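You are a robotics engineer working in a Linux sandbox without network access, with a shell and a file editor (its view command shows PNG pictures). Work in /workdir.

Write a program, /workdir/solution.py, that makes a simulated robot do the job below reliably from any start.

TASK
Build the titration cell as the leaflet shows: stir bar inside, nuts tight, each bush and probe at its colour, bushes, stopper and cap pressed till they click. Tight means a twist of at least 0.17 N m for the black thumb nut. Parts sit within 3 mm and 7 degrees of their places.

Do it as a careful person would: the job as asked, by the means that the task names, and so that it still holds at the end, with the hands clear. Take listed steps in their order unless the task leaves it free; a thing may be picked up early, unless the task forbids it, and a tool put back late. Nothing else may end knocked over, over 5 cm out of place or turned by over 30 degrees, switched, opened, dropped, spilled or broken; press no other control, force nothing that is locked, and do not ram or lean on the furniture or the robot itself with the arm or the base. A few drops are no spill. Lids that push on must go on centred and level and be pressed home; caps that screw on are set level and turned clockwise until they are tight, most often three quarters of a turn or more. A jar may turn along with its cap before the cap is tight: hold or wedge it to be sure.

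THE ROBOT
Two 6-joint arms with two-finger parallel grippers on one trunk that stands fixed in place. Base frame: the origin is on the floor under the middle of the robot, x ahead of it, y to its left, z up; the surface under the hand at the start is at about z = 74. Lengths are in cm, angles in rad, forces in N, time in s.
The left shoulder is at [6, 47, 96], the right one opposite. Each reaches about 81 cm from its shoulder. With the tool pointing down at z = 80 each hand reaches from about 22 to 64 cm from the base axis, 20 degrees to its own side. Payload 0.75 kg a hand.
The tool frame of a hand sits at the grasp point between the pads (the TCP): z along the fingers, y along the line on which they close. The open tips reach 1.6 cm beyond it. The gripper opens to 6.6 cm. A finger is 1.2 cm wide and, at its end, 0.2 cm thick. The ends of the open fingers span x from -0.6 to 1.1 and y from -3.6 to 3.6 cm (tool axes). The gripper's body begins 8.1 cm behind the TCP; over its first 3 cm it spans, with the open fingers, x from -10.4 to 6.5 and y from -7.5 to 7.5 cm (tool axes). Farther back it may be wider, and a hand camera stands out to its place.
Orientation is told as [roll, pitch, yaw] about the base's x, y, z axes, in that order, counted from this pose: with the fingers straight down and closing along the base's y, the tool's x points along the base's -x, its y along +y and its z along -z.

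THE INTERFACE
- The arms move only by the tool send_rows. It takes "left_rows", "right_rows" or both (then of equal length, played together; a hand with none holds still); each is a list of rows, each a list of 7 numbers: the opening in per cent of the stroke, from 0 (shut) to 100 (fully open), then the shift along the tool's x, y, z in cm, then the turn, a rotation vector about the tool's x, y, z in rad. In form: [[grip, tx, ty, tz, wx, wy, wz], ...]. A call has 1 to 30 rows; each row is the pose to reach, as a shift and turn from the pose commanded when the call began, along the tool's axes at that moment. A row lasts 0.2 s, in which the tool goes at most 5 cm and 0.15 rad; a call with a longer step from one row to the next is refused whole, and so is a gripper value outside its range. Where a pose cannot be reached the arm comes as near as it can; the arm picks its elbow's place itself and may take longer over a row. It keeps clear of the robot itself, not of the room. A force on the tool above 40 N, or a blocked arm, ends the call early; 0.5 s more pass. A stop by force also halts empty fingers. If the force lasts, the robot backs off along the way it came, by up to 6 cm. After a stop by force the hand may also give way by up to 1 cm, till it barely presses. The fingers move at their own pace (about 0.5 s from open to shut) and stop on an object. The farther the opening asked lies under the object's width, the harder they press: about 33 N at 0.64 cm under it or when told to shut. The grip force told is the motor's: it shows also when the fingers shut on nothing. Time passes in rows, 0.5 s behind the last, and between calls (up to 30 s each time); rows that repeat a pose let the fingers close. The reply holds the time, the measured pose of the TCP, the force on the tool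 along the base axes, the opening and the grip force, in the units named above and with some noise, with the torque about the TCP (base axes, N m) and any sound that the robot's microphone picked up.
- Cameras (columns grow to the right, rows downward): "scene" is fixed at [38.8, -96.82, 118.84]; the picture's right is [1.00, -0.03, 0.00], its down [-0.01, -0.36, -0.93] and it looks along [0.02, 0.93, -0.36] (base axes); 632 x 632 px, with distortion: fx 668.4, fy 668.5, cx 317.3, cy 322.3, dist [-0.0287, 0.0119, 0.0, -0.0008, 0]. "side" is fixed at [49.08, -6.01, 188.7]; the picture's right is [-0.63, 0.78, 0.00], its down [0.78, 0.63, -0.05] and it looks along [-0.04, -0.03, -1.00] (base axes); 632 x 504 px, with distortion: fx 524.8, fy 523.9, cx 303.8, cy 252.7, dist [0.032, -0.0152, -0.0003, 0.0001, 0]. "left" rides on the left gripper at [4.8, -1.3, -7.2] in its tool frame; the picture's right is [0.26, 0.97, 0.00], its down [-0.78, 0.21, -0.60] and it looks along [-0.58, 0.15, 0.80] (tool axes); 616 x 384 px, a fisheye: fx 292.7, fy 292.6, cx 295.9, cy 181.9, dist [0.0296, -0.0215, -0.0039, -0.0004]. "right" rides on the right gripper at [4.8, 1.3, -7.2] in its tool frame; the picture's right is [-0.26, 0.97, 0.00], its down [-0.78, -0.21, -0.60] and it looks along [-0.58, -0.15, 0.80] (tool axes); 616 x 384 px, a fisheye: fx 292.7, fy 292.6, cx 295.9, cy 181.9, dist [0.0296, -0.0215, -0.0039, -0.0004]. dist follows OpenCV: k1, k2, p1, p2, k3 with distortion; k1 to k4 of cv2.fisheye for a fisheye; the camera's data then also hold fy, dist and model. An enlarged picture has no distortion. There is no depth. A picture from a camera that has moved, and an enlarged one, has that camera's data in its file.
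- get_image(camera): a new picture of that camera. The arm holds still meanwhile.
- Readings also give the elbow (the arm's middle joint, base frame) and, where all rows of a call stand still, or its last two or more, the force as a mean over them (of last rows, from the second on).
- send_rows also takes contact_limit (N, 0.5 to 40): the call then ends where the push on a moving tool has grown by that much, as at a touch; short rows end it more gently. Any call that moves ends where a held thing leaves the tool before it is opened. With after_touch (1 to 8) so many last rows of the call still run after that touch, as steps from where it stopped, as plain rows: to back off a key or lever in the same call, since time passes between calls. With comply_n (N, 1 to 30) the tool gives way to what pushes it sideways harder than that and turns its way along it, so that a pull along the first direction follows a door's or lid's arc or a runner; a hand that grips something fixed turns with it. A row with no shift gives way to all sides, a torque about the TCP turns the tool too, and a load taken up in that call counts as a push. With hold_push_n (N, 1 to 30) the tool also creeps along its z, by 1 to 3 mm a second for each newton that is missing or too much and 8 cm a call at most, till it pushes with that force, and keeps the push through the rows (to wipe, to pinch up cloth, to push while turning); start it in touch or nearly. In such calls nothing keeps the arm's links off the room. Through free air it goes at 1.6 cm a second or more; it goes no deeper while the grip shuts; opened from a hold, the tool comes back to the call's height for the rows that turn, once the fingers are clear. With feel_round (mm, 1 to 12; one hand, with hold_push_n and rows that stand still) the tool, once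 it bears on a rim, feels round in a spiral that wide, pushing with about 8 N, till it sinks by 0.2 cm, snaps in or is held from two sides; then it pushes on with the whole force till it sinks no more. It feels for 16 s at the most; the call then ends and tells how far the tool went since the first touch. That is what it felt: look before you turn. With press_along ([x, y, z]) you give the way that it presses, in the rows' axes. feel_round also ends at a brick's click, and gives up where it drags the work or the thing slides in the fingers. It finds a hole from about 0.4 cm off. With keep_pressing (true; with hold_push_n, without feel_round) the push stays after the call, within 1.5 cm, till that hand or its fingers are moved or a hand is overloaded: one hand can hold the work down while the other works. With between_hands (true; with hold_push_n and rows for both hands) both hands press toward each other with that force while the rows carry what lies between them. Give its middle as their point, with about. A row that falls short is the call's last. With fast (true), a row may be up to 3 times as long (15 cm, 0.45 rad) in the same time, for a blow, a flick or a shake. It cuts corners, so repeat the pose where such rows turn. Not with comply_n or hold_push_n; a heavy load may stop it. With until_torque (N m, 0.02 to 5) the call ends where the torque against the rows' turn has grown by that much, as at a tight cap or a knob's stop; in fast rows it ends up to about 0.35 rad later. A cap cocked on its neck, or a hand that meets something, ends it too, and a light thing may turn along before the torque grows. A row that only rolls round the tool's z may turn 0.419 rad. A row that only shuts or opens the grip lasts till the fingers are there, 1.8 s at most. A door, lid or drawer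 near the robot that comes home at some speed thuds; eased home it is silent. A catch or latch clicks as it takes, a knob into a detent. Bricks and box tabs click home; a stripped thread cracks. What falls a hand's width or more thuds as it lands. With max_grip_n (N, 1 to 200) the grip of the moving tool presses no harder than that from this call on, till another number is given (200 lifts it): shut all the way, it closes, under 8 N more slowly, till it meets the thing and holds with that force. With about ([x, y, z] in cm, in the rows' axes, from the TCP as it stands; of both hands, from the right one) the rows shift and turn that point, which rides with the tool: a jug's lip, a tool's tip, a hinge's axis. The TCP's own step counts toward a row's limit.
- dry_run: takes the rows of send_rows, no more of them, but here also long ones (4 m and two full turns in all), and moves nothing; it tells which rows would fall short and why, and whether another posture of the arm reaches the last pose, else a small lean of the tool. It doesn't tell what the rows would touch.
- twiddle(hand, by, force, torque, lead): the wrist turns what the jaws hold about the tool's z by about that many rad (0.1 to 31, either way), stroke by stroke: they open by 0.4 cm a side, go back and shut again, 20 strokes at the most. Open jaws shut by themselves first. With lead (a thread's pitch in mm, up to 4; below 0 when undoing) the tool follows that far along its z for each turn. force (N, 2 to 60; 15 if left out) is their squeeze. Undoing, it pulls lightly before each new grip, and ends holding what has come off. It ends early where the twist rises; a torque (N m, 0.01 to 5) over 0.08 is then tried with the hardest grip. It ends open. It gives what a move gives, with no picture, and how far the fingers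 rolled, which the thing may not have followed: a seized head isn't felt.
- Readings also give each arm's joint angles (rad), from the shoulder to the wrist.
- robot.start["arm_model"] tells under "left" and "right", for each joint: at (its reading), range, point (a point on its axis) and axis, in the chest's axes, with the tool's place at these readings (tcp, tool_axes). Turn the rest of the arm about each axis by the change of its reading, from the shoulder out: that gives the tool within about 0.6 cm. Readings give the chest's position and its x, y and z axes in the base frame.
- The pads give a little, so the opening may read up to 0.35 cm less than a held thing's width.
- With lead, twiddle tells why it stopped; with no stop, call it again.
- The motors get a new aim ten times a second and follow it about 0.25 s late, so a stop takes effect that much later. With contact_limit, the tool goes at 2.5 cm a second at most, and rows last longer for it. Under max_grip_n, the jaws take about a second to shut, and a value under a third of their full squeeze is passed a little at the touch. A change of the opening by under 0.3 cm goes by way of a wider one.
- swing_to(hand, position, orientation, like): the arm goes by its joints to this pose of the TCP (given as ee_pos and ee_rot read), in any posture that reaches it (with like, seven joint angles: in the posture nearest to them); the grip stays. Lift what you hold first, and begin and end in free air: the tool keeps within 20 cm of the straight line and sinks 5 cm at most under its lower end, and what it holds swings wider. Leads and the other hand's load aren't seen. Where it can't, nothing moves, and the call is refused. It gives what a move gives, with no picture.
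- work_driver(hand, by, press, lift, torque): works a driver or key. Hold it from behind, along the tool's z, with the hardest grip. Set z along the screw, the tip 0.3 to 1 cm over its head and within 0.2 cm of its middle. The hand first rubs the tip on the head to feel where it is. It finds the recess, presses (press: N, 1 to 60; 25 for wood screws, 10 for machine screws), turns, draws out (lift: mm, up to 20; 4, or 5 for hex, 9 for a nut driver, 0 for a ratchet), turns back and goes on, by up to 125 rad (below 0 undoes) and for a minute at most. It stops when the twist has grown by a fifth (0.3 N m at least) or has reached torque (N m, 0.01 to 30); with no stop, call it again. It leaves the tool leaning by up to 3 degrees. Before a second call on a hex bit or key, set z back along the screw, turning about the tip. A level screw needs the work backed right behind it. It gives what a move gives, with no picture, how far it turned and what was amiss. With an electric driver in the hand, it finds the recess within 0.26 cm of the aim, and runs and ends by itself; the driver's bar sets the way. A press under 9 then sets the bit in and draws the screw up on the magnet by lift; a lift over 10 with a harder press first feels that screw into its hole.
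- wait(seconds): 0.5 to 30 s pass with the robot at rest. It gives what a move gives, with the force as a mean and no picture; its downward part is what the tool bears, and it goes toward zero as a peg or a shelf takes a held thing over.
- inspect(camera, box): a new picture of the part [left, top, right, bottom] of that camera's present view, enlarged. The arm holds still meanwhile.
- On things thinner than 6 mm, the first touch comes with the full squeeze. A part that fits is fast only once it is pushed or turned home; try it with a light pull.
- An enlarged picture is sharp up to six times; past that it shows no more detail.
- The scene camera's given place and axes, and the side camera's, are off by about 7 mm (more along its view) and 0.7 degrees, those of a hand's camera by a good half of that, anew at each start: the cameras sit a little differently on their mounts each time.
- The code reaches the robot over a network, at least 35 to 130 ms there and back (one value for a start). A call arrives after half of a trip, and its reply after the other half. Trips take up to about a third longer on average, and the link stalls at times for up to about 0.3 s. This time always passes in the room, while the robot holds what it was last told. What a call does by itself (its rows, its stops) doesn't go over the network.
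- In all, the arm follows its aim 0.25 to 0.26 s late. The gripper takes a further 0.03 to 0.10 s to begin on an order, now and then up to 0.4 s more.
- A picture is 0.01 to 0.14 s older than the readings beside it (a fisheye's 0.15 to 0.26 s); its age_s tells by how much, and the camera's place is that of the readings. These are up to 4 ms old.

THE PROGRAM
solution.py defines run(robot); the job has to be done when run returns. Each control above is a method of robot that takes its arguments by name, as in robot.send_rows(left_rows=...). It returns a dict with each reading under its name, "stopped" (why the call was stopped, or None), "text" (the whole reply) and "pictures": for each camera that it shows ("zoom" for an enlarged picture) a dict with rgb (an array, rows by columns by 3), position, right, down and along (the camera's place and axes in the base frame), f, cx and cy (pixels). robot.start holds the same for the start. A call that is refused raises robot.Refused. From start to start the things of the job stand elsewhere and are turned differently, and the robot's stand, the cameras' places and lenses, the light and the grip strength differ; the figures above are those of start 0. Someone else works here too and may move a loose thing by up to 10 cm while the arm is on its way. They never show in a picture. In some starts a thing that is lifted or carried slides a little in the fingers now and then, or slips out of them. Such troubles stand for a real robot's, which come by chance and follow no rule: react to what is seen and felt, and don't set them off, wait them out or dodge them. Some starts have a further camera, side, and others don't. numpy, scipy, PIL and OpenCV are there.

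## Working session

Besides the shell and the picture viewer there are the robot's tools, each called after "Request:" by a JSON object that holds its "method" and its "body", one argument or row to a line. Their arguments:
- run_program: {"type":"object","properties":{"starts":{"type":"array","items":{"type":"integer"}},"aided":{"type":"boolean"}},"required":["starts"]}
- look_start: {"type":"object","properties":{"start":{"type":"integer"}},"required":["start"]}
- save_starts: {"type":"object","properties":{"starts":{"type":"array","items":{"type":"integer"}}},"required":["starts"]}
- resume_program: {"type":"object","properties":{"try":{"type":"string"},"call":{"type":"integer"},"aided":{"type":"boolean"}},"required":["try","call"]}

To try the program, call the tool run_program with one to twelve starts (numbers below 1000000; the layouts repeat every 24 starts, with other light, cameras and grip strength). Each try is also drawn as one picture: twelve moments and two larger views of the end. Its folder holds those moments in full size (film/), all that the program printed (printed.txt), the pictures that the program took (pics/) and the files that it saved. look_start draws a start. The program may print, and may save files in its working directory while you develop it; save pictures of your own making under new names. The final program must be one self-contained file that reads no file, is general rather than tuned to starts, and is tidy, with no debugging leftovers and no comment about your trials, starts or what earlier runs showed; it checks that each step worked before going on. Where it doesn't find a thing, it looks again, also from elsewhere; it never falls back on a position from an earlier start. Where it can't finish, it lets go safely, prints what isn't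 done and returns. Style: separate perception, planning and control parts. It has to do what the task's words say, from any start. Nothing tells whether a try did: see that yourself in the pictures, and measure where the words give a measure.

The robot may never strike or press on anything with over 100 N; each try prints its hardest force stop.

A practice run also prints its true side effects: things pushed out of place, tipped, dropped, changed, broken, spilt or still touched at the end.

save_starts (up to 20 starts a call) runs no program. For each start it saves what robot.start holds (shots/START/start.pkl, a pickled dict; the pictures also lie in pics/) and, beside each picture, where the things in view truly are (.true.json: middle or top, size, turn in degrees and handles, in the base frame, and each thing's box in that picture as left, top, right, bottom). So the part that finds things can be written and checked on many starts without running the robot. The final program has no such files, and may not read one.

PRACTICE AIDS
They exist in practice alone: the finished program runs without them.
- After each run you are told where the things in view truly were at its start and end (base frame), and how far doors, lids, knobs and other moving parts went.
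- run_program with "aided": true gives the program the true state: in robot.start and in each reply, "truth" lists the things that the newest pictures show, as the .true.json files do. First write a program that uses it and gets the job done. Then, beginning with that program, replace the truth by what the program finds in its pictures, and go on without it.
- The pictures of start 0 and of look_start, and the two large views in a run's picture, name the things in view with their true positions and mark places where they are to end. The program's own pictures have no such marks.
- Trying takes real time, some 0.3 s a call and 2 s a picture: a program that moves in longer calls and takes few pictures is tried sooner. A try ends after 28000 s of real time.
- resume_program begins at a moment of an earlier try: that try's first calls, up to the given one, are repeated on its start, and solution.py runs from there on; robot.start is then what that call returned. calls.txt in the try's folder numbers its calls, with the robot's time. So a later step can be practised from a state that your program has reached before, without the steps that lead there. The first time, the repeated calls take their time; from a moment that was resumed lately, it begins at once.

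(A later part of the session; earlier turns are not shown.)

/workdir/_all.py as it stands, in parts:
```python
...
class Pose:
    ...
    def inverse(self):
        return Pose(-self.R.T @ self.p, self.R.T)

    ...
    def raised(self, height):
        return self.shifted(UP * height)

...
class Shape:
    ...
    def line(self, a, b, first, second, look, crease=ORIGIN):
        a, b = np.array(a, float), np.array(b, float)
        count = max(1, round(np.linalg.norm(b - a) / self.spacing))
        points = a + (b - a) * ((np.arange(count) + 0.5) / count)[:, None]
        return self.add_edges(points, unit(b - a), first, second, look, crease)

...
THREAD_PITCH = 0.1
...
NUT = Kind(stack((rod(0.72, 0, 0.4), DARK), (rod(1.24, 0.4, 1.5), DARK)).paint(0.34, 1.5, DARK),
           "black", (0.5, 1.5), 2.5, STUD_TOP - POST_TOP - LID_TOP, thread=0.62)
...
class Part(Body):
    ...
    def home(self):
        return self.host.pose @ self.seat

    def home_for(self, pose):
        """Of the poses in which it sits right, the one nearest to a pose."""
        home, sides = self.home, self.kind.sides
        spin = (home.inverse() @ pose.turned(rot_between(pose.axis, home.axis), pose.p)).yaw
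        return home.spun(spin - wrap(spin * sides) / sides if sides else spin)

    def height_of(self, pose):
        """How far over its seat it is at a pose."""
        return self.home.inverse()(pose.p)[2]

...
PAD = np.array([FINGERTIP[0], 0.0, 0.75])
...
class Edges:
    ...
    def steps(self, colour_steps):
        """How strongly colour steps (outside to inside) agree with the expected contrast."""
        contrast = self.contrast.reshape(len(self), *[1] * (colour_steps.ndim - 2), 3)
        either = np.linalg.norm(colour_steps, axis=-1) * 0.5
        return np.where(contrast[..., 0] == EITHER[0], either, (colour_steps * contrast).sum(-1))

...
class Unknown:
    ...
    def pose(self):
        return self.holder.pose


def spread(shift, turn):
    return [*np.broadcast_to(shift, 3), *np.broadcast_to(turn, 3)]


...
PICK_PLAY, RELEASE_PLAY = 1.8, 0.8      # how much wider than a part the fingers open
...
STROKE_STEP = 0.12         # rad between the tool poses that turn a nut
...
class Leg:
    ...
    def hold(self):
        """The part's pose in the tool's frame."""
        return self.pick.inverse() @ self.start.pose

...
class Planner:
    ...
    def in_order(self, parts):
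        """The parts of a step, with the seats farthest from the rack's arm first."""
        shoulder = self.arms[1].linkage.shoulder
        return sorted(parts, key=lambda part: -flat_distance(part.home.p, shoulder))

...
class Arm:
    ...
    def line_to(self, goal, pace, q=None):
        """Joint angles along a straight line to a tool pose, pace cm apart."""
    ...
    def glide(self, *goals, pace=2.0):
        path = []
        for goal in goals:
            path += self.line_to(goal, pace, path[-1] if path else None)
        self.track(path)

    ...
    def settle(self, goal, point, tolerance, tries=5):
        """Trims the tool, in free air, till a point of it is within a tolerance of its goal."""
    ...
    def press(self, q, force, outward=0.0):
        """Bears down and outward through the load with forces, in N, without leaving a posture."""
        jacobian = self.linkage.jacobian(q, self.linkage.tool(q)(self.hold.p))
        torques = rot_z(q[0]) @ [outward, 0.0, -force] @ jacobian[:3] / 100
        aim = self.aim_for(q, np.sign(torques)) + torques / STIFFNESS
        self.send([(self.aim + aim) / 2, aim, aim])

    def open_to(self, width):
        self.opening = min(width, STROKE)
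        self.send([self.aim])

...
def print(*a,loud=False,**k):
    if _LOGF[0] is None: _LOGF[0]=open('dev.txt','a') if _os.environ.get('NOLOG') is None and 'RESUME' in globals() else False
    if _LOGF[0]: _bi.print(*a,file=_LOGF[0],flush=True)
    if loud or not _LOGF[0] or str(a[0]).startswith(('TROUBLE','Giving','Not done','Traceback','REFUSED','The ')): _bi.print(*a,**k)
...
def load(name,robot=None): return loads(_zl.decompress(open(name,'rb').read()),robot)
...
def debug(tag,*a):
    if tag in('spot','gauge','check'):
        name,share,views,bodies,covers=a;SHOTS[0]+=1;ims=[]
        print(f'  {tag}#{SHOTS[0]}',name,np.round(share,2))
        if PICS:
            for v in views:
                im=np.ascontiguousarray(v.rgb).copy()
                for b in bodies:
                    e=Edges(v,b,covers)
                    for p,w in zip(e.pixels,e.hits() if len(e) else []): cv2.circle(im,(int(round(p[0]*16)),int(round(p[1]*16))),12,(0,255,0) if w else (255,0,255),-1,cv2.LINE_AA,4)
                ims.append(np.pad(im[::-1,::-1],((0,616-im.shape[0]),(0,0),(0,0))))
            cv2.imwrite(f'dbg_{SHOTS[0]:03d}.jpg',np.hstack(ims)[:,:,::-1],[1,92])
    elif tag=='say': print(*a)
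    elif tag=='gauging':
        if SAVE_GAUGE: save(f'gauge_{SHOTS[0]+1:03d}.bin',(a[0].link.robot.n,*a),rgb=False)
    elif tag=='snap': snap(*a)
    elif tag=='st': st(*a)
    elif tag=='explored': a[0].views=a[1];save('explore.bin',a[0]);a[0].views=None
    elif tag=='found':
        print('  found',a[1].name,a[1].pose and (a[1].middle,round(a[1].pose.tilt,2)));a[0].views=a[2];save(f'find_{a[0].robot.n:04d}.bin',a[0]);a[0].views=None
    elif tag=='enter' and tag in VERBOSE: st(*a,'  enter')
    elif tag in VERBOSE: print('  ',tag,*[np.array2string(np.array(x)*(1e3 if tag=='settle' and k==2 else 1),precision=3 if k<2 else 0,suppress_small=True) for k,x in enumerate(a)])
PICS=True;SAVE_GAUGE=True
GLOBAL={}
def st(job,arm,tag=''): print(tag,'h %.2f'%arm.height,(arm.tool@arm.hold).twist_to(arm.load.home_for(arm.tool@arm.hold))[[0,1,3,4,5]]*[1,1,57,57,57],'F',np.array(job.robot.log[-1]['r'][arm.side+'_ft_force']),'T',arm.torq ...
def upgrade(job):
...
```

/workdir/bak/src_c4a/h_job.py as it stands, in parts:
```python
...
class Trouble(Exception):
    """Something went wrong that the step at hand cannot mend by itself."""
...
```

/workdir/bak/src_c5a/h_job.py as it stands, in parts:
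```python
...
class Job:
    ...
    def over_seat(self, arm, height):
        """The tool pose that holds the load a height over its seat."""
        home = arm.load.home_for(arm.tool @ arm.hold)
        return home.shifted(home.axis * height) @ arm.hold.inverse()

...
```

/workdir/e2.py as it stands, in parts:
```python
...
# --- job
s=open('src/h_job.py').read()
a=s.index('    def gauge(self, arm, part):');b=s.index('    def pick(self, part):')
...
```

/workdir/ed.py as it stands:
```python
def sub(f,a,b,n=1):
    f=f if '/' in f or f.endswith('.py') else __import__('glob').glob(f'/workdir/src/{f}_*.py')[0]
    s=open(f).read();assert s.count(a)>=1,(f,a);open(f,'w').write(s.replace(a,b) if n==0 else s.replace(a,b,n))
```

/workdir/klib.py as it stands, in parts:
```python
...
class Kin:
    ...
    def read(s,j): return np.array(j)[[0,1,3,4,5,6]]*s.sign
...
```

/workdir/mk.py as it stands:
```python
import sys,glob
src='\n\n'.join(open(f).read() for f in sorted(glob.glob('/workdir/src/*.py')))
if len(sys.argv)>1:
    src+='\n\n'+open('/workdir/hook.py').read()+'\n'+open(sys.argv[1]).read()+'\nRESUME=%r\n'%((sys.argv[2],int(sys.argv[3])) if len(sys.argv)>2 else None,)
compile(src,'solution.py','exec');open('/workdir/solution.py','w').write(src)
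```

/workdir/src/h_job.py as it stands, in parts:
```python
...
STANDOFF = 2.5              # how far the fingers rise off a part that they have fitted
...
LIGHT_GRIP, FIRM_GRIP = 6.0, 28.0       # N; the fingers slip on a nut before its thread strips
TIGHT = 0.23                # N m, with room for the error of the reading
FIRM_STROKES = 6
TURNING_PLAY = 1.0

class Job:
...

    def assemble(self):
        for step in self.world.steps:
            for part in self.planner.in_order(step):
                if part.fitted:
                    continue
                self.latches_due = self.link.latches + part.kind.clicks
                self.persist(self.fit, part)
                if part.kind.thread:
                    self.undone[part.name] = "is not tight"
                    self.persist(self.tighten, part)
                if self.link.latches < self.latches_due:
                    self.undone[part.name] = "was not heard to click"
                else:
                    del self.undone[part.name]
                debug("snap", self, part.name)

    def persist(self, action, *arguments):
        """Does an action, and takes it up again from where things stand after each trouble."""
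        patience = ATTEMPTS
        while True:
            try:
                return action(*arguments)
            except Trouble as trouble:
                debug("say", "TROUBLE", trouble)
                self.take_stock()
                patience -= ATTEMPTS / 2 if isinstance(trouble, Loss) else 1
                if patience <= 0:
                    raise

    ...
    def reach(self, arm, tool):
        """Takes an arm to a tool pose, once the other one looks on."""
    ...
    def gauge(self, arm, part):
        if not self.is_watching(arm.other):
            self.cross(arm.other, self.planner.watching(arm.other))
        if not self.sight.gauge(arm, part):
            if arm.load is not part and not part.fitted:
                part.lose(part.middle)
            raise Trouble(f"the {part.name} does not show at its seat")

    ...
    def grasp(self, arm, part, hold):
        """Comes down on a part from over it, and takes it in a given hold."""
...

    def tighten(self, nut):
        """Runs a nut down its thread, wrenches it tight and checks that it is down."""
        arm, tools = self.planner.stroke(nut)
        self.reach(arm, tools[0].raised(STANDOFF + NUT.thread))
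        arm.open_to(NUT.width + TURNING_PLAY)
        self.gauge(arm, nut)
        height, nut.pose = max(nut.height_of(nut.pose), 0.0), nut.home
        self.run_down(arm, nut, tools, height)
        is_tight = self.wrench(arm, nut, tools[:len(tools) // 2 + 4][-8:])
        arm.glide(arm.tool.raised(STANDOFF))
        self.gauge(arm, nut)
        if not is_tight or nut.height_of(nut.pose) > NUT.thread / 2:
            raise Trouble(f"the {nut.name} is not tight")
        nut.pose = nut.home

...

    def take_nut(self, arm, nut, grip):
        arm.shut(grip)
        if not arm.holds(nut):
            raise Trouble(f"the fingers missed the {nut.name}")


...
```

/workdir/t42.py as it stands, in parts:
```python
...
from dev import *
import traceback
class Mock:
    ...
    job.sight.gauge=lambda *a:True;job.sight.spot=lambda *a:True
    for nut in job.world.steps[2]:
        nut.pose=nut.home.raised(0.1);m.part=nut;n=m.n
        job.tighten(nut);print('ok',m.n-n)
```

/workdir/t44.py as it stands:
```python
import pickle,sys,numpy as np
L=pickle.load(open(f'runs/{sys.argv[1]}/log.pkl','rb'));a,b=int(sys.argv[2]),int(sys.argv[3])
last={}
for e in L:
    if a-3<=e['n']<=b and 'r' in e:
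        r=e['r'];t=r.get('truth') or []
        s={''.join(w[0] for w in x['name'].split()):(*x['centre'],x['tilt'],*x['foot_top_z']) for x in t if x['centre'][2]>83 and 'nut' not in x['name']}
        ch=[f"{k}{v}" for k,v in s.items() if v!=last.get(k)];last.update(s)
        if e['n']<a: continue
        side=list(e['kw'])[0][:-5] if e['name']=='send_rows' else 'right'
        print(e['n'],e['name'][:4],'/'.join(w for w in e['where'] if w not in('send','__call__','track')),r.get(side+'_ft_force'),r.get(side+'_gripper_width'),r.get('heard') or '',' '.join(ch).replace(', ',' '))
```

```bash
cd /workdir; python3 t44.py 027_start1 684 691;  python3 t44.py 027_start12 753 781 | grep -v insp; python3 t44.py 027_start14 803 812; python3 t44.py 027_start7 733 742;  grep -h "pop" runs/02[45]*/dev.txt | head -30
```

```text
684 insp gauge/gauge/look_at_seat/zoom None None  rpb(55.3 -7.0 87.2 1 86.1 88.4)
685 send enter/glide [-20.0, -15.0, -2.0] 1.84  rpb(55.4 -6.9 86.4 2 85.2 87.5)
686 send deliver/enter [-16.2, -13.0, -0.9] 1.84  rpb(55.4 -7.1 85.7 2 84.6 86.9)
687 send enter/glide [5.8, 3.7, 5.3] 1.84  rpb(55.4 -7.0 85.2 2 84.1 86.4)
688 send deliver/push_home/press [5.1, 3.9, 7.8] 1.84 snap rpb(55.4 -7.0 85.1 2 84.0 86.3)
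689 send push_home/release/press [-6.8, -4.4, 3.2] 1.84  
690 send push_home/release/open_to [-5.8, -6.1, -0.4] 2.86  rpb(55.4 -7.0 85.1 0 84.0 86.2)
691 send release/glide [1.1, 0.8, -5.9] 2.86  
753 send enter/settle [-4.1, -2.8, -2.3] 2.09  odtc(54.1 3.2 91.6 1 90.9 92.3)
754 send deliver/enter [-4.0, -5.6, 1.5] 2.09  odtc(54.1 3.2 90.9 1 90.2 91.5)
755 send enter/glide [-4.0, -3.6, 5.4] 2.09  odtc(54.1 3.2 90.4 0 89.7 91.0)
756 send deliver/push_home/press [-4.7, -3.3, 4.8] 2.09 pop odt(54.1 3.2 86.7 1 83.0 90.4) odtc(54.1 3.3 90.3 1 89.7 91.0)
757 send deliver/push_home/press [1.0, 0.7, 7.8] 2.09 snap odt(54.1 3.2 86.7 0 83.0 90.4) odtc(54.1 3.2 90.2 0 89.6 90.9)
758 send deliver/push_home/press [-1.7, -1.5, 10.3] 2.09  
759 send deliver/push_home/press [-1.4, -1.9, 11.9] 2.09  odt(54.1 3.1 86.7 1 83.0 90.4) odtc(54.0 3.1 90.3 1 89.6 90.9)
760 send deliver/push_home/press [-0.8, 1.1, 12.4] 2.09  odt(54.1 3.1 86.7 0 83.0 90.4) odtc(54.1 3.1 90.2 0 89.6 90.9)
761 send deliver/push_home/press [5.6, 4.7, 11.5] 2.09 snap odt(54.1 3.1 86.7 2 83.0 90.4) opb(54.1 3.1 85.1 1 84.0 86.2) odtc(54.0 3.0 90.3 2 89.6 91.0)
762 send push_home/release/press [-6.1, -6.5, 4.8] 2.09 pop odt(54.1 3.1 86.7 1 83.0 90.4) opb(54.1 3.1 85.1 0 84.0 86.2) odtc(54.0 3.0 90.3 1 89.6 90.9)
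763 send push_home/release/open_to [-4.2, -4.7, -1.2] 2.99  odt(54.1 3.2 86.8 0 83.1 90.5) opb(54.1 3.2 85.2 0 84.1 86.3) odtc(54.1 3.2 90.4 0 89.7 91.0)
764 send release/glide [2.0, 2.9, -6.1] 2.99  
767 send fit/secure/open_to [2.9, 3.9, -5.2] 2.99  
768 send grasp/glide [2.2, 1.6, 3.8] 2.99  
769 send grasp/settle [-3.4, -4.2, -3.9] 2.99  
770 send grasp/settle [3.5, 2.8, -0.5] 2.99  
771 send secure/grasp/shut [9.3, 9.3, 1.7] 2.06  odt(54.1 3.3 86.9 1 83.2 90.6) odtc(54.1 3.3 90.4 1 89.8 91.1)
772 send secure/push_home/press [8.0, 8.0, 7.2] 2.06  rdt(50.5 -1.9 85.0 0 80.4 89.6) odt(54.2 3.2 86.7 1 83.0 90.4) opb(54.1 3.2 85.1 1 84.0 86.2) odtc(54.2 3.3 90.3 1 89.6 90.9)
773 send secure/push_home/press [2.5, 3.4, 8.2] 2.06  opb(54.1 3.2 85.1 0 84.0 86.2) odtc(54.2 3.3 90.2 2 89.6 90.9)
774 send secure/push_home/press [4.4, 4.4, 11.7] 2.06  odt(54.1 3.2 86.7 1 83.0 90.4) odtc(54.1 3.2 90.2 1 89.6 90.9)
775 send secure/push_home/press [-4.7, -3.2, 11.4] 2.06  
776 send secure/push_home/press [-1.8, -0.5, 10.7] 2.08 snap odt(54.1 3.2 86.7 0 83.0 90.4) odtc(54.1 3.2 90.3 1 89.6 90.9)
777 send push_home/release/press [-2.8, -1.8, 3.9] 2.08  odtc(54.1 3.2 90.3 0 89.6 90.9)
778 send push_home/release/open_to [-2.8, -5.0, -0.2] 2.96  
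779 send release/glide [2.3, 2.0, -6.4] 2.96  
803 send deliver/enter [-10.5, -8.8, 1.3] 2.06  odt(54.1 -6.7 86.7 1 83.0 90.4) odtc(54.0 -6.7 91.0 0 90.4 91.7)
804 send enter/glide [6.4, 4.5, 6.8] 2.06  odtc(54.1 -6.7 90.4 1 89.7 91.0)
805 send deliver/push_home/press [9.0, 7.2, 8.0] 2.06  odt(54.1 -6.7 86.7 0 83.0 90.4)
806 send deliver/push_home/press [5.3, 3.5, 9.5] 2.06 pop, snap odt(54.0 -6.8 86.7 1 83.0 90.4) opb(54.0 -6.8 85.1 0 84.0 86.2) odtc(54.0 -6.8 90.2 0 89.6 90.9)
807 send deliver/push_home/press [8.9, 8.2, 13.2] 2.06  opb(54.1 -6.8 85.1 0 84.0 86.2) odtc(53.9 -6.8 90.2 1 89.6 90.9)
808 send deliver/push_home/press [4.1, 2.1, 12.8] 2.06 snap odt(53.9 -6.9 86.7 3 82.9 90.4) opb(54.0 -6.8 85.1 1 84.0 86.2) odtc(53.8 -7.0 90.2 3 89.5 91.0)
809 send push_home/release/press [-6.1, -4.6, 4.4] 2.06 pop odt(53.9 -6.9 86.7 3 83.0 90.5) odtc(53.8 -7.0 90.3 3 89.5 91.0)
810 send push_home/release/open_to [-1.0, -1.5, 1.3] 2.97  odt(54.0 -6.8 86.8 0 83.1 90.5) opb(54.0 -6.8 85.2 0 84.1 86.3) odtc(54.1 -6.8 90.4 0 89.7 91.0)
811 send release/glide [4.4, 4.0, -6.1] 2.97  
812 send reach/glide [1.3, 0.8, -6.8] 2.97  
733 send enter/glide [12.4, 14.6, -1.4] 2.13  odt(49.0 3.1 86.7 1 83.0 90.4) odtc(48.9 3.0 90.4 1 89.8 91.1)
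734 send deliver/push_home/press [-8.8, -10.7, 3.8] 2.13  odt(49.0 3.1 86.7 0 83.0 90.4) odtc(49.0 3.0 90.4 1 89.7 91.0)
735 send deliver/push_home/press [-7.0, -8.4, 7.0] 2.13 pop odt(49.0 3.1 86.7 1 83.0 90.4) odtc(49.0 3.0 90.3 1 89.7 91.0)
736 send deliver/push_home/press [-5.8, -6.3, 9.9] 2.13 snap odtc(49.0 3.0 90.2 1 89.6 90.9)
737 send deliver/push_home/press [2.2, 1.3, 12.2] 2.13 snap odt(49.0 3.0 86.7 1 83.0 90.4) odtc(48.9 2.9 90.3 1 89.6 90.9)
738 send push_home/release/press [-4.0, -5.6, 4.1] 2.13 pop odt(48.9 3.0 86.7 1 83.0 90.4)
739 send push_home/release/open_to [-2.6, -3.6, -1.3] 3.03 snap odt(49.0 3.1 86.7 0 83.0 90.4) odtc(49.0 3.1 90.3 0 89.6 90.9)
740 send release/glide [1.3, 0.6, -6.6] 3.03  
741 insp gauge/gauge/look_at_seat/zoom None None  
742 insp gauge/gauge/look_at_seat/zoom None None  
  HEARD 819 pop send_rows ['push_home', 'press', 'send', '__call__']
  HEARD 835 pop send_rows ['glide', 'track', 'send', '__call__']
  HEARD 933 pop send_rows ['enter', 'track', 'send', '__call__']
  HEARD 948 pop send_rows ['glide', 'track', 'send', '__call__']
  HEARD 951 pop send_rows ['glide', 'track', 'send', '__call__']
  HEARD 978 pop send_rows ['glide', 'track', 'send', '__call__']
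  HEARD 992 pop send_rows ['glide', 'track', 'send', '__call__']
  HEARD 1036 pop send_rows ['glide', 'track', 'send', '__call__']
  HEARD 1059 pop send_rows ['glide', 'track', 'send', '__call__']
  HEARD 742 pop send_rows ['glide', 'track', 'send', '__call__']
  HEARD 773 snap, pop send_rows ['push_home', 'press', 'send', '__call__']
  HEARD 876 pop send_rows ['glide', 'track', 'send', '__call__']
  HEARD 923 snap, pop send_rows ['push_home', 'press', 'send', '__call__']
  HEARD 925 pop send_rows ['release', 'press', 'send', '__call__']
```

```bash
cd /workdir; python3 - <<'E'
import pickle
L=pickle.load(open('runs/027_start1/log.pkl','rb'))
for e in L:
    if 'r' in e and any(w in e['r']['text'] for w in('snap','pop','heard','sound','click')): print(e['n'],e['name'],repr(e['r'].get('heard')),[l for l in e['r']['text'].split('\n') if any(w in l for w in('snap','pop','heard','sound','click'))])
E
python3 t44.py 027_start1 881 937 | grep -E "pb\(|ps\(" | cut -c1-200; python3 t44.py 025_start8 833 850|cut -c1-220; grep -l "HEARD 835 pop" runs/02[45]*/dev.txt;  grep -l "HEARD 742 pop" runs/02[45]*/dev.txt; grep -l "HEARD 876 pop" runs/02[45]*/dev.txt
```

```text
556 send_rows 'snap' ['heard: snap']
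611 send_rows 'snap' ['heard: snap']
641 send_rows 'snap' ['heard: snap']
666 send_rows 'snap' ['heard: snap']
688 send_rows 'snap' ['heard: snap']
715 send_rows 'snap' ['heard: snap']
859 send_rows 'pop' ['heard: pop']
963 send_rows 'pop' ['heard: pop']
964 send_rows 'snap' ['heard: snap']
966 send_rows 'snap' ['heard: snap']
910 send secure/push_home/press [-8.1, -5.5, 12.2] 1.26  rdt(55.5 -7.0 85.0 1 80.4 89.6) rpb(55.4 -7.0 85.1 1 84.0 86.2)
911 send secure/push_home/press [4.2, 3.4, 14.0] 1.26  rdt(55.4 -7.0 85.0 1 80.4 89.7) rpb(55.4 -7.0 85.1 0 84.0 86.2)
833 send pick/grasp/shut [1.8, 1.2, 5.9] 1.26  
834 send pick/glide [0.2, 0.0, -7.3] 1.26  ytp(47.5 -34.2 86.6 0 81.8 91.4)
835 send cross/glide [1.7, 0.2, -7.4] 1.26  ytp(47.6 -34.1 97.0 0 92.2 101.8)
836 swin reach/travel/cross/swing [-10.8, -8.9, -4.5] 1.26  ytp(49.0 -12.9 96.8 0 92.0 101.6)
837 send cross/glide [2.0, 1.8, 3.9] 1.26  ytp(49.1 -12.9 92.3 0 87.5 97.1)
838 insp gauge/gauge/look_at_seat/zoom None None  
839 insp gauge/gauge/look_at_seat/zoom None None  
840 send enter/glide [14.2, 10.5, -0.5] 1.26  ytp(49.1 -12.9 91.5 0 86.7 96.3)
841 send enter/settle [-4.4, -2.9, -3.4] 1.26  ytp(49.0 -13.0 91.5 0 86.7 96.3)
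842 send enter/settle [-4.3, -3.1, -3.8] 1.26  
843 send deliver/enter [-1.7, -1.1, 3.7] 1.26  ytp(49.0 -13.0 90.9 1 86.0 95.7)
844 send enter/glide [1.9, 2.0, 4.8] 1.26  ytp(49.0 -13.0 90.1 1 85.3 94.9)
845 send push_home/glide [1.8, 1.4, 4.8] 1.26  ytp(49.1 -13.0 89.7 1 84.8 94.5)
846 send push_home/glide [1.3, 2.1, 3.7] 1.26  ytp(49.1 -13.0 88.0 1 83.2 92.9)
847 send push_home/glide [-0.3, -0.2, 3.4] 1.26  ytp(49.1 -13.0 86.3 1 81.5 91.1)
848 send push_home/glide [1.7, 1.7, 4.8] 1.26  ytp(49.0 -13.1 84.8 1 80.0 89.7)
849 send deliver/push_home/press [-0.9, -0.6, 5.5] 1.26  ytp(49.0 -13.1 84.8 1 80.0 89.6)
850 send push_home/release/press [-1.0, -1.0, 3.8] 1.26  
runs/025_start1/dev.txt
runs/025_start11/dev.txt
runs/025_start8/dev.txt
```

```bash
cd /workdir; for r in 025_start1 025_start11 025_start8 024_start9; do echo $r; grep -h HEARD runs/$r/dev.txt | awk '{printf "%s:%s%s ",$2,$3,($4=="send_rows"?"":$4)}'; echo; done; python3 t44.py 025_start11 740 752|cut -c1-220;  python3 t44.py 025_start8 874 882|cut -c1-220; python3 t44.py 027_start1 886 896|cut -c1-220
```

```text
025_start1
571:snap 629:snap 655:snap 685:snap 712:snap 742:snap 835:pop 837:snap 933:pop 937:snap 948:pop 950:snapwait 951:pop 956:snap 978:pop 980:snapwait 992:pop 993:snap 1036:pop 1039:snap 1059:pop 1060:snapwait 
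025_start11
398:snap 456:snap 485:snap 523:snap 548:snap 579:snap 742:pop 743:snap 773:snap,pop 781:snap 
025_start8
559:snap 609:snap 634:snap 670:snap 698:snap 725:snap 876:pop 877:snap 923:snap,pop 924:snap 925:pop 940:snap 
024_start9
502:snap 529:snap 553:snap 581:snap 607:snap 635:snap 819:pop 820:snap 824:snap 
740 send push_home/glide [-0.3, -0.5, 3.9] 1.31  rdt(45.4 -11.9 88.3 0 83.7 92.9)
741 send push_home/glide [-1.4, -0.6, 5.8] 1.31  rdt(45.4 -11.9 86.7 0 82.1 91.3)
742 send push_home/glide [0.0, 0.6, 4.4] 1.31 pop rdt(45.4 -11.8 85.1 0 80.5 89.7) rpb(45.4 -11.9 85.1 0 84.0 86.2)
743 send deliver/push_home/press [3.9, 5.0, 8.9] 1.31 snap rdt(45.4 -11.9 85.0 0 80.4 89.6) rpb(45.3 -11.9 85.1 0 84.0 86.2)
744 send deliver/push_home/press [2.0, 1.5, 9.0] 1.31  rdt(45.3 -11.9 85.0 0 80.4 89.6)
745 send deliver/push_home/press [2.4, 2.6, 12.4] 1.31  rdt(45.3 -11.9 85.0 1 80.4 89.6)
746 send push_home/release/press [-2.3, -2.5, 2.9] 1.31  
747 send push_home/release/open_to [-4.8, -4.5, -0.2] 2.15  rdt(45.3 -11.9 85.0 0 80.4 89.6)
748 send release/glide [3.0, 2.7, -6.7] 2.15  
749 insp gauge/gauge/look_at_seat/zoom None None  
750 insp gauge/gauge/look_at_seat/zoom None None  
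751 send cross/glide [1.9, 0.9, -6.1] 2.15  
752 swin reach/travel/cross/swing [8.3, 2.1, -0.6] 2.15  
874 send push_home/glide [1.5, 2.1, 3.8] 1.25  rdt(45.4 -11.8 88.3 1 83.7 92.9)
875 send push_home/glide [1.3, 0.9, 5.0] 1.25  rdt(45.4 -11.8 86.8 1 82.1 91.4)
876 send push_home/glide [1.9, 1.4, 5.1] 1.25 pop rdt(45.4 -11.8 85.1 1 80.5 89.7) rpb(45.4 -11.8 85.1 1 84.0 86.2)
877 send deliver/push_home/press [-0.9, -2.0, 4.4] 1.25 snap rdt(45.4 -11.8 85.0 1 80.4 89.6) rpb(45.3 -11.8 85.1 0 84.0 86.2)
878 send push_home/release/press [-6.5, -5.8, 2.5] 1.25  rdt(45.3 -11.9 85.0 1 80.4 89.6)
879 send push_home/release/open_to [-3.8, -4.2, 2.4] 2.16  rdt(45.3 -11.9 85.0 0 80.4 89.6)
880 send release/glide [-0.3, 0.8, -7.0] 2.16  
881 insp gauge/gauge/look_at_seat/zoom None None  
882 insp gauge/gauge/look_at_seat/zoom None None  
886 send secure/push_home/press [12.9, 10.1, 12.7] 1.25  
887 send secure/push_home/press [-3.5, -1.7, 11.2] 1.25  rdt(55.5 -7.0 85.0 0 80.4 89.6)
888 send secure/push_home/press [17.1, 13.6, 10.8] 1.25  rdt(55.4 -7.0 85.0 2 80.4 89.7)
889 send secure/push_home/press [-13.8, -11.2, 8.9] 1.25  rdt(55.5 -7.0 85.0 0 80.4 89.6)
890 send secure/push_home/press [-2.7, -2.0, 13.7] 1.25  rdt(55.5 -7.0 85.0 1 80.4 89.6)
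891 send secure/push_home/press [1.3, 0.6, 11.9] 1.25  rdt(55.4 -7.0 85.1 4 80.4 89.7)
892 send secure/push_home/press [0.9, -0.4, 16.6] 1.25  rdt(55.5 -7.0 85.0 0 80.4 89.6)
893 send push_home/release/press [-3.8, -3.1, 6.1] 1.25  
894 send push_home/release/open_to [-3.3, -3.0, -0.2] 2.18  
895 send release/glide [1.3, 1.4, -6.5] 2.18  
896 insp gauge/gauge/look_at_seat/zoom None None  
```

```bash
cd /workdir; export OMP_NUM_THREADS=1; python3 - <<'E'
from ed import sub
s=open('src/h_job.py').read()
a=s.index('    def tighten(self, nut):');b=s.index('    def take_nut(')
s=s[:a]+'''    # Screwing

    def clamp(self, first, second):
        """Tightens both nuts; the second is run down beforehand, so that the lid stays level."""
        self.persist(self.run_down, second, NEARLY_DOWN)
        for nut in (first, second):
            self.persist(self.tighten, nut)
            del self.undone[nut.name]
            debug("snap", self, nut.name)

    def tighten(self, nut):
        """Runs a nut down its thread, wrenches it tight and checks that it is down."""
        arm, tools = self.run_down(nut, -NEARLY_DOWN)
        twist = self.wrench(arm, nut, tools[:len(tools) // 2 + 4][-8:])
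        arm.glide(arm.tool.raised(STANDOFF))
        self.gauge(arm, nut)
        if twist < TIGHT or nut.height_of(nut.pose) > NUT.thread / 2:
            raise Trouble(f"the {nut.name} is not tight")
        nut.pose = nut.home

    def run_down(self, nut, end):
        """Turns a nut down to a height on its thread, with a light grip that slips once it is snug.

        Gives the arm that did it, and its tool poses of a stroke.
        """
        arm, tools = self.planner.stroke(nut)
        self.reach(arm, tools[0].raised(STANDOFF + NUT.thread))
        arm.open_to(NUT.width + TURNING_PLAY)
        self.gauge(arm, nut)
        height, nut.pose = max(nut.height_of(nut.pose), 0.0), nut.home
        debug("say", "  height", round(height, 2))
        arm.glide(tools[0].raised(height + 0.8))
        arm.settle(tools[0].raised(height), PAD, spread(0.15, 0.03))
        heights = np.arange(height, end, -THREAD_PITCH * STROKE_STEP / (2 * np.pi))
        for k in range(0, len(heights), len(tools) - 1):
            stroke = [tool.raised(max(heights[k], 0.0)) for tool in tools[:len(heights) - k + 1]]
            self.take_nut(arm, nut, LIGHT_GRIP)
            arm.glide(*stroke[1:])
            arm.open_to(NUT.width + TURNING_PLAY)
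            arm.glide(*stroke[-2::-1])
        return arm, tools

    def wrench(self, arm, nut, tools):
        """Turns a snug nut on in small steps; gives the twist that at least three of them have met.

        What the joints' friction shows as twist is first read in the same steps with open fingers.
        """
        def twist_at(tool):
            arm.glide(tool)
            return arm.torque[2]

        (lead, start, *steps), twists = tools, [0.0] * 3
        arm.glide(lead, start)
        friction = np.maximum([twist_at(tool) for tool in steps], 0.0)
        debug("say", "  friction", arm.side, friction)
        for _ in range(FIRM_STROKES):
            arm.glide(lead, start)
            self.take_nut(arm, nut, FIRM_GRIP)
            for tool, idle in zip(steps, friction):
                debug("twist", self, arm, nut, idle, tool is steps[0])
                twists = heapq.nlargest(3, [*twists, twist_at(tool) - idle])
                if min(twists) > AMPLY_TIGHT:
                    break
            debug("twist", self, arm, nut, idle, False)
            arm.open_to(NUT.width + TURNING_PLAY)
            if min(twists) > AMPLY_TIGHT:
                break
        return min(twists)

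'''+s[b:]
a=s.index('    def assemble(self):');b=s.index('    def persist(')
s=s[:a]+'''    def assemble(self):
        for step in self.world.steps:
            parts = self.planner.in_order(step)
            for part in parts:
                self.install(part)
            if parts[0].kind is NUT:
                self.clamp(*parts)

    def install(self, part):
        self.latches_due = self.link.latches + part.kind.clicks
        self.persist(self.fit, part)
        if part.kind is NUT:
            self.undone[part.name] = "is not tight"
        elif self.link.latches < self.latches_due:
            self.undone[part.name] = "was not heard to click"
        else:
            del self.undone[part.name]
        debug("snap", self, part.name)

'''+s[b:]
s=s.replace('''TIGHT = 0.23                # N m, with room for the error of the reading
FIRM_STROKES = 6
''','''TIGHT, AMPLY_TIGHT = 0.21, 0.28         # N m, with room for the error of the reading
FIRM_STROKES = 9
NEARLY_DOWN = 0.04
''')
open('src/h_job.py','w').write(s)
s=open('hook.py').read()
s=s.replace("    elif tag=='st': st(*a)\n","""    elif tag=='st': st(*a)
    elif tag=='twist':
        job,arm,nut,idle,first=a;t=[x for x in getattr(job.robot,'last_truth',[]) if 'nut' in x['name'] and abs(x['centre'][1]-nut.home.p[1])<2 and x['centre'][2]>80]
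        if first: GLOBAL['tw']=[]
        else:
            GLOBAL['tw'].append('%d@%s'%(100*(arm.torque[2]-GLOBAL['idle']),int(t[0]['yaw']) if t else ''))
            if _tb.extract_stack()[-2].line.endswith('False)'): print('  tw',' '.join(GLOBAL['tw']),t[0]['centre'][2] if t else '')
        GLOBAL['idle']=idle
""")
open('hook.py','w').write(s)
E
python3 - <<'E'
import re
s=open('/workdir/t42.py').read()
s=s.replace("""    for nut in job.world.steps[2]:
        nut.pose=nut.home.raised(0.1);m.part=nut;n=m.n
        job.tighten(nut);print('ok',m.n-n)""","""    _all.snap=lambda *a:0
    for nut in job.world.steps[2]: nut.pose=nut.home.raised(0.62);m.part=nut
    job.clamp(*job.world.steps[2]);print('ok',m.n)""").replace("import traceback","import traceback,_all")
open('/workdir/t42.py','w').write(s)
E
python3 t42.py runs/025_start8/state_0116.bin
cat > x/latchexp.py <<'E'
VERBOSE=set()
def tt(job,*names):
    t=job.robot.last_truth
    return ' '.join('%.1f/%d'%(x['centre'][2],x['tilt']) for n in names for x in t if x['name']==n)
def cycles(job,part,names,count):
    leg=job.leg;arm=leg.arm;rng=np.random.default_rng(int(job.world.cell.pose.p[0]*100))
    def P(f,o,q=None):
        arm.press(seated if q is None else q,f,o);r=job.robot.log[-1]['r'];return '(%g,%g)%s[%s F%.0f]'%(f,o,str(r.get('heard') or '').upper(),tt(job,*names),r[arm.side+'_ft_force'][2])
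    for k in range(count):
        job.reach(arm,(part.pose@leg.hold.inverse()).raised(STANDOFF))
        if k%4==0: job.gauge(arm,part);part.pose=part.home_for(part.pose)
        arm.open_to(part.kind.width+RELEASE_PLAY);job.grasp(arm,part,leg.hold)
        seated=arm.line_to(arm.over_seat(0),9.0)[-1];out=[]
        for j in range(3):
            base=job.link.latches;f=rng.choice([0.5,3,6]);s=rng.choice([-1,1])
            for o in (2,4,6):
                out.append(P(f,s*o))
                if job.link.latches<base: break
            if job.link.latches<base:
                for fo in[(3,0),(6,0),(10,0),(14,0),(10,-3),(10,3)]:
                    out.append(P(*fo))
                    if job.link.latches>=base: break
                else:
                    out.append('STUCK');up=arm.line_to(arm.over_seat(0.3),9.0)[-1]
                    out+=[P(0,4),P(0,4,up),P(0,0,up)]
                    for fo in[(3,0),(6,0),(10,0),(14,0)]: out.append(P(*fo))
            print('  ',' '.join(out));out=[]
        base=job.link.latches;arm.load=None;arm.open_to(part.kind.width+RELEASE_PLAY);arm.glide(arm.tool.raised(STANDOFF));print('   released',job.link.latches-base,tt(job,*names),job.link.latches)
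def main(job):
    global PRESSING
    job.persist(job.explore);w=job.world;P={p.name:p for p in w.parts}
    job.install(P['stir bar']);job.install(P['lid']);nuts=job.planner.in_order(w.steps[2])
    for n in nuts: job.install(n)
    job.clamp(*nuts)
    for n in('orange bush','red bush','red probe'): job.install(P[n])
    job.persist(cycles,job,P['red probe'],['red port bush','red dosing tip'],6)
    job.install(P['orange probe'])
    PRESSING=[(0.5, 0), (3, 0), (6, 0),(10,0),(14,0), (10, -3), (10, 3)]
    job.install(P['cap'])
    job.persist(cycles,job,P['cap'],['orange port bush','orange drying tube cap'],6)
E
python3 mk.py x/latchexp.py
```

```text
  height 0.62
  height 0.62
  friction right [0. 0. 0. 0. 0. 0.]
  tw 40@ 40@ 40@ 
  height 0.0
  friction right [0. 0. 0. 0. 0. 0.]
  tw 40@ 40@ 40@ 
ok 189
```

Request:
{"method": "run_program", "body": {
  "starts": [1,8,11,12],
  "aided": true
}}

```text
start 1: the program ran to its end; ended at 1536 s after 1018 calls; force stops 0; side effects: none; picture: runs/029_start1/film.png
truly, at the start (base frame, cm): long stir bar middle [40.1, 7.7, 74.5], turned -5.0 degrees; cell lid middle [62.0, 27.3, 75.5], turned -108.0 degrees; blue electrode middle [66.1, -21.7, 79.8], turned -65.0 degrees; yellow temperature probe middle [60.5, -21.6, 79.4], turned -65.0 degrees; red dosing tip middle [62.6, -26.1, 79.6], turned -65.0 degrees; green gas frit middle [64.0, -17.2, 79.4], turned -65.0 degrees; orange drying tube middle [68.2, -26.3, 81.3], turned -65.0 degrees; black thumb nut middle [46.0, 22.6, 74.7], turned 32.0 degrees; black thumb nut middle [40.5, 17.8, 74.7], turned -144.0 degrees; blue port bush middle [40.1, 24.0, 75.1], turned 85.0 degrees; yellow port bush middle [47.7, -0.4, 75.1], turned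 -121.0 degrees; red port bush middle [41.2, -16.4, 75.1], turned 69.0 degrees; green port bush middle [46.1, -32.3, 75.1], turned 150.0 degrees; orange port bush middle [46.3, 12.5, 75.1], turned 7.0 degrees; orange drying tube cap middle [40.2, -33.6, 74.6], turned -70.0 degrees; purple stopper middle [39.8, -7.9, 75.5], turned -158.0 degrees
truly, at the end (base frame, cm): long stir bar middle [58.3, -4.6, 78.3], turned -141.0 degrees; cell lid middle [58.0, -5.0, 85.5], turned -91.0 degrees; blue electrode middle [66.0, -21.8, 79.8], turned -65.0 degrees; yellow temperature probe middle [60.5, -21.6, 79.4], turned -65.0 degrees; red dosing tip middle [55.3, -6.9, 85.0], turned -55.0 degrees; green gas frit middle [63.9, -17.2, 79.4], turned -65.0 degrees; orange drying tube middle [59.0, -1.9, 86.8], turned -73.0 degrees; black thumb nut middle [59.4, 2.8, 85.7], turned -82.0 degrees; black thumb nut middle [59.4, -12.8, 85.8], turned 112.0 degrees; blue port bush middle [40.1, 24.0, 75.1], turned 85.0 degrees; yellow port bush middle [47.7, -0.4, 75.1], turned -121.0 degrees; red port bush middle [55.3, -6.9, 85.1], turned 99.0 degrees; green port bush middle [46.1, -32.3, 75.1], turned 150.0 degrees; orange port bush middle [59.0, -1.9, 85.2], turned -8.0 degrees; orange drying tube cap middle [59.0, -1.9, 90.4], turned -77.0 degrees; purple stopper middle [39.8, -7.9, 75.5], turned -158.0 degrees
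TROUBLE the stir bar is not where it was
TROUBLE there is no way to bring the stir bar to its place
REFUSED swing_to it found no way there; nothing moved
REFUSED swing_to it found no way there; nothing moved
end 1016 t=1389 22:01:15

start 8: the program ran to its end; ended at 1202 s after 808 calls; force stops 0; side effects: none; picture: runs/029_start8/film.png
truly, at the start (base frame, cm): long stir bar middle [28.8, -7.3, 74.5], turned -46.0 degrees; cell lid middle [51.6, 24.5, 75.5], turned -100.0 degrees; blue electrode middle [53.0, -34.3, 79.8], turned -66.0 degrees; yellow temperature probe middle [47.4, -34.1, 79.4], turned -66.0 degrees; red dosing tip middle [49.5, -38.7, 79.6], turned -66.0 degrees; green gas frit middle [51.0, -29.8, 79.4], turned -66.0 degrees; orange drying tube middle [55.1, -38.9, 81.3], turned -66.0 degrees; black thumb nut middle [33.1, 23.5, 74.7], turned 126.0 degrees; black thumb nut middle [31.4, 14.8, 74.7], turned 106.0 degrees; blue port bush middle [47.0, 11.2, 75.1], turned -61.0 degrees; yellow port bush middle [30.1, 9.7, 75.1], turned 31.0 degrees; red port bush middle [33.7, -17.5, 75.1], turned -6.0 degrees; green port bush middle [39.5, -34.1, 75.1], turned 8.0 degrees; orange port bush middle [34.9, -9.7, 75.1], turned 155.0 degrees; orange drying tube cap middle [34.7, -32.9, 74.6], turned -1.0 degrees; purple stopper middle [40.5, -24.5, 75.5], turned -60.0 degrees
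truly, at the end (base frame, cm): long stir bar middle [48.3, -9.6, 78.3], turned -136.0 degrees; cell lid middle [48.0, -9.9, 85.5], turned -90.0 degrees; blue electrode middle [53.0, -34.3, 79.8], turned -66.0 degrees; yellow temperature probe middle [47.4, -34.1, 79.4], turned -66.0 degrees; red dosing tip middle [45.4, -11.9, 85.0], turned -50.0 degrees; green gas frit middle [51.0, -29.8, 79.4], turned -66.0 degrees; orange drying tube middle [49.1, -6.8, 86.7], turned -36.0 degrees; black thumb nut middle [49.4, -17.8, 85.7], turned 75.0 degrees; black thumb nut middle [49.4, -2.2, 85.7], turned -1.0 degrees; blue port bush middle [47.0, 11.2, 75.1], turned -61.0 degrees; yellow port bush middle [30.1, 9.7, 75.1], turned 31.0 degrees; red port bush middle [45.3, -11.9, 85.1], turned -43.0 degrees; green port bush middle [39.5, -34.1, 75.1], turned 8.0 degrees; orange port bush middle [49.0, -6.8, 85.1], turned 163.0 degrees; orange drying tube cap middle [49.1, -6.8, 90.3], turned 14.0 degrees; purple stopper middle [40.5, -24.5, 75.5], turned -60.0 degrees
REFUSED swing_to it found no way there; nothing moved
REFUSED swing_to it found no way there; nothing moved
end 806 t=1143 22:01:23

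start 11: the program ran to its end; ended at 1260 s after 831 calls; force stops 0; side effects: none; picture: runs/029_start11/film.png
truly, at the start (base frame, cm): long stir bar middle [30.1, -0.6, 74.5], turned -38.0 degrees; cell lid middle [54.8, 14.7, 75.5], turned 166.0 degrees; blue electrode middle [53.8, -34.8, 79.8], turned -53.0 degrees; yellow temperature probe middle [48.3, -35.9, 79.4], turned -53.0 degrees; red dosing tip middle [51.3, -39.8, 79.6], turned -53.0 degrees; green gas frit middle [50.8, -30.9, 79.4], turned -53.0 degrees; orange drying tube middle [56.8, -38.8, 81.3], turned -53.0 degrees; black thumb nut middle [28.6, 14.4, 74.7], turned 151.0 degrees; black thumb nut middle [31.4, 8.8, 74.7], turned -124.0 degrees; blue port bush middle [35.6, 21.1, 75.1], turned 72.0 degrees; yellow port bush middle [39.6, 8.4, 75.1], turned 127.0 degrees; red port bush middle [36.7, -13.7, 75.1], turned -172.0 degrees; green port bush middle [38.3, -28.2, 75.1], turned 58.0 degrees; orange port bush middle [34.7, -3.1, 75.1], turned 176.0 degrees; orange drying tube cap middle [28.3, -38.4, 74.6], turned 56.0 degrees; purple stopper middle [32.8, -10.4, 75.5], turned -177.0 degrees
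truly, at the end (base frame, cm): long stir bar middle [48.2, -9.9, 78.3], turned -145.0 degrees; cell lid middle [48.0, -10.0, 85.5], turned -90.0 degrees; blue electrode middle [53.8, -34.8, 79.8], turned -53.0 degrees; yellow temperature probe middle [48.3, -35.9, 79.4], turned -53.0 degrees; red dosing tip middle [45.3, -11.9, 85.0], turned -18.0 degrees; green gas frit middle [50.8, -30.9, 79.4], turned -53.0 degrees; orange drying tube middle [49.0, -6.9, 86.7], turned 10.0 degrees; black thumb nut middle [49.4, -2.2, 85.7], turned -77.0 degrees; black thumb nut middle [49.4, -17.8, 85.7], turned -61.0 degrees; blue port bush middle [35.6, 21.1, 75.1], turned 72.0 degrees; yellow port bush middle [39.6, 8.4, 75.1], turned 127.0 degrees; red port bush middle [45.3, -11.9, 85.1], turned 170.0 degrees; green port bush middle [38.3, -28.2, 75.1], turned 58.0 degrees; orange port bush middle [49.0, -6.9, 85.1], turned 130.0 degrees; orange drying tube cap middle [49.0, -6.9, 90.3], turned 15.0 degrees; purple stopper middle [32.8, -10.4, 75.5], turned -177.0 degrees
TROUBLE the right thumb nut is not where it was
end 831 t=1171 22:01:23

start 12: the program ran to its end; ended at 1315 s after 836 calls; force stops 0; side effects: none; picture: runs/029_start12/film.png
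truly, at the start (base frame, cm): long stir bar middle [38.3, 19.4, 74.5], turned 76.0 degrees; cell lid middle [59.7, 28.4, 75.5], turned -97.0 degrees; blue electrode middle [66.0, -22.9, 79.8], turned -97.0 degrees; yellow temperature probe middle [61.3, -19.8, 79.4], turned -97.0 degrees; red dosing tip middle [60.8, -24.8, 79.6], turned -97.0 degrees; green gas frit middle [66.6, -17.9, 79.4], turned -97.0 degrees; orange drying tube middle [65.4, -27.9, 81.3], turned -97.0 degrees; black thumb nut middle [35.4, 24.5, 74.7], turned -22.0 degrees; black thumb nut middle [41.8, 10.7, 74.7], turned 125.0 degrees; blue port bush middle [33.6, 20.1, 75.1], turned -117.0 degrees; yellow port bush middle [47.3, 20.0, 75.1], turned -80.0 degrees; red port bush middle [39.3, -5.6, 75.1], turned -30.0 degrees; green port bush middle [54.7, -17.5, 75.1], turned -10.0 degrees; orange port bush middle [53.5, 14.9, 75.1], turned -163.0 degrees; orange drying tube cap middle [49.7, -17.4, 74.6], turned -10.0 degrees; purple stopper middle [37.0, 3.0, 75.5], turned 86.0 degrees
truly, at the end (base frame, cm): long stir bar middle [53.5, -0.4, 78.3], turned -45.0 degrees; cell lid middle [53.0, 0.0, 85.5], turned -91.0 degrees; blue electrode middle [66.0, -22.9, 79.8], turned -97.0 degrees; yellow temperature probe middle [61.3, -19.8, 79.4], turned -97.0 degrees; red dosing tip middle [50.3, -1.9, 85.0], turned -55.0 degrees; green gas frit middle [66.6, -17.9, 79.4], turned -97.0 degrees; orange drying tube middle [54.0, 3.1, 86.7], turned -122.0 degrees; black thumb nut middle [54.4, -7.8, 85.7], turned -49.0 degrees; black thumb nut middle [54.4, 7.8, 85.7], turned 34.0 degrees; blue port bush middle [33.6, 20.1, 75.1], turned -117.0 degrees; yellow port bush middle [47.3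, 20.0, 75.1], turned -80.0 degrees; red port bush middle [50.3, -1.9, 85.1], turned -44.0 degrees; green port bush middle [54.7, -17.5, 75.1], turned -10.0 degrees; orange port bush middle [54.1, 3.1, 85.1], turned 171.0 degrees; orange drying tube cap middle [54.0, 3.1, 90.3], turned -50.0 degrees; purple stopper middle [37.0, 3.0, 75.5], turned 86.0 degrees
REFUSED swing_to it found no way there; nothing moved
REFUSED swing_to it found no way there; nothing moved
end 834 t=1253 22:01:22
```

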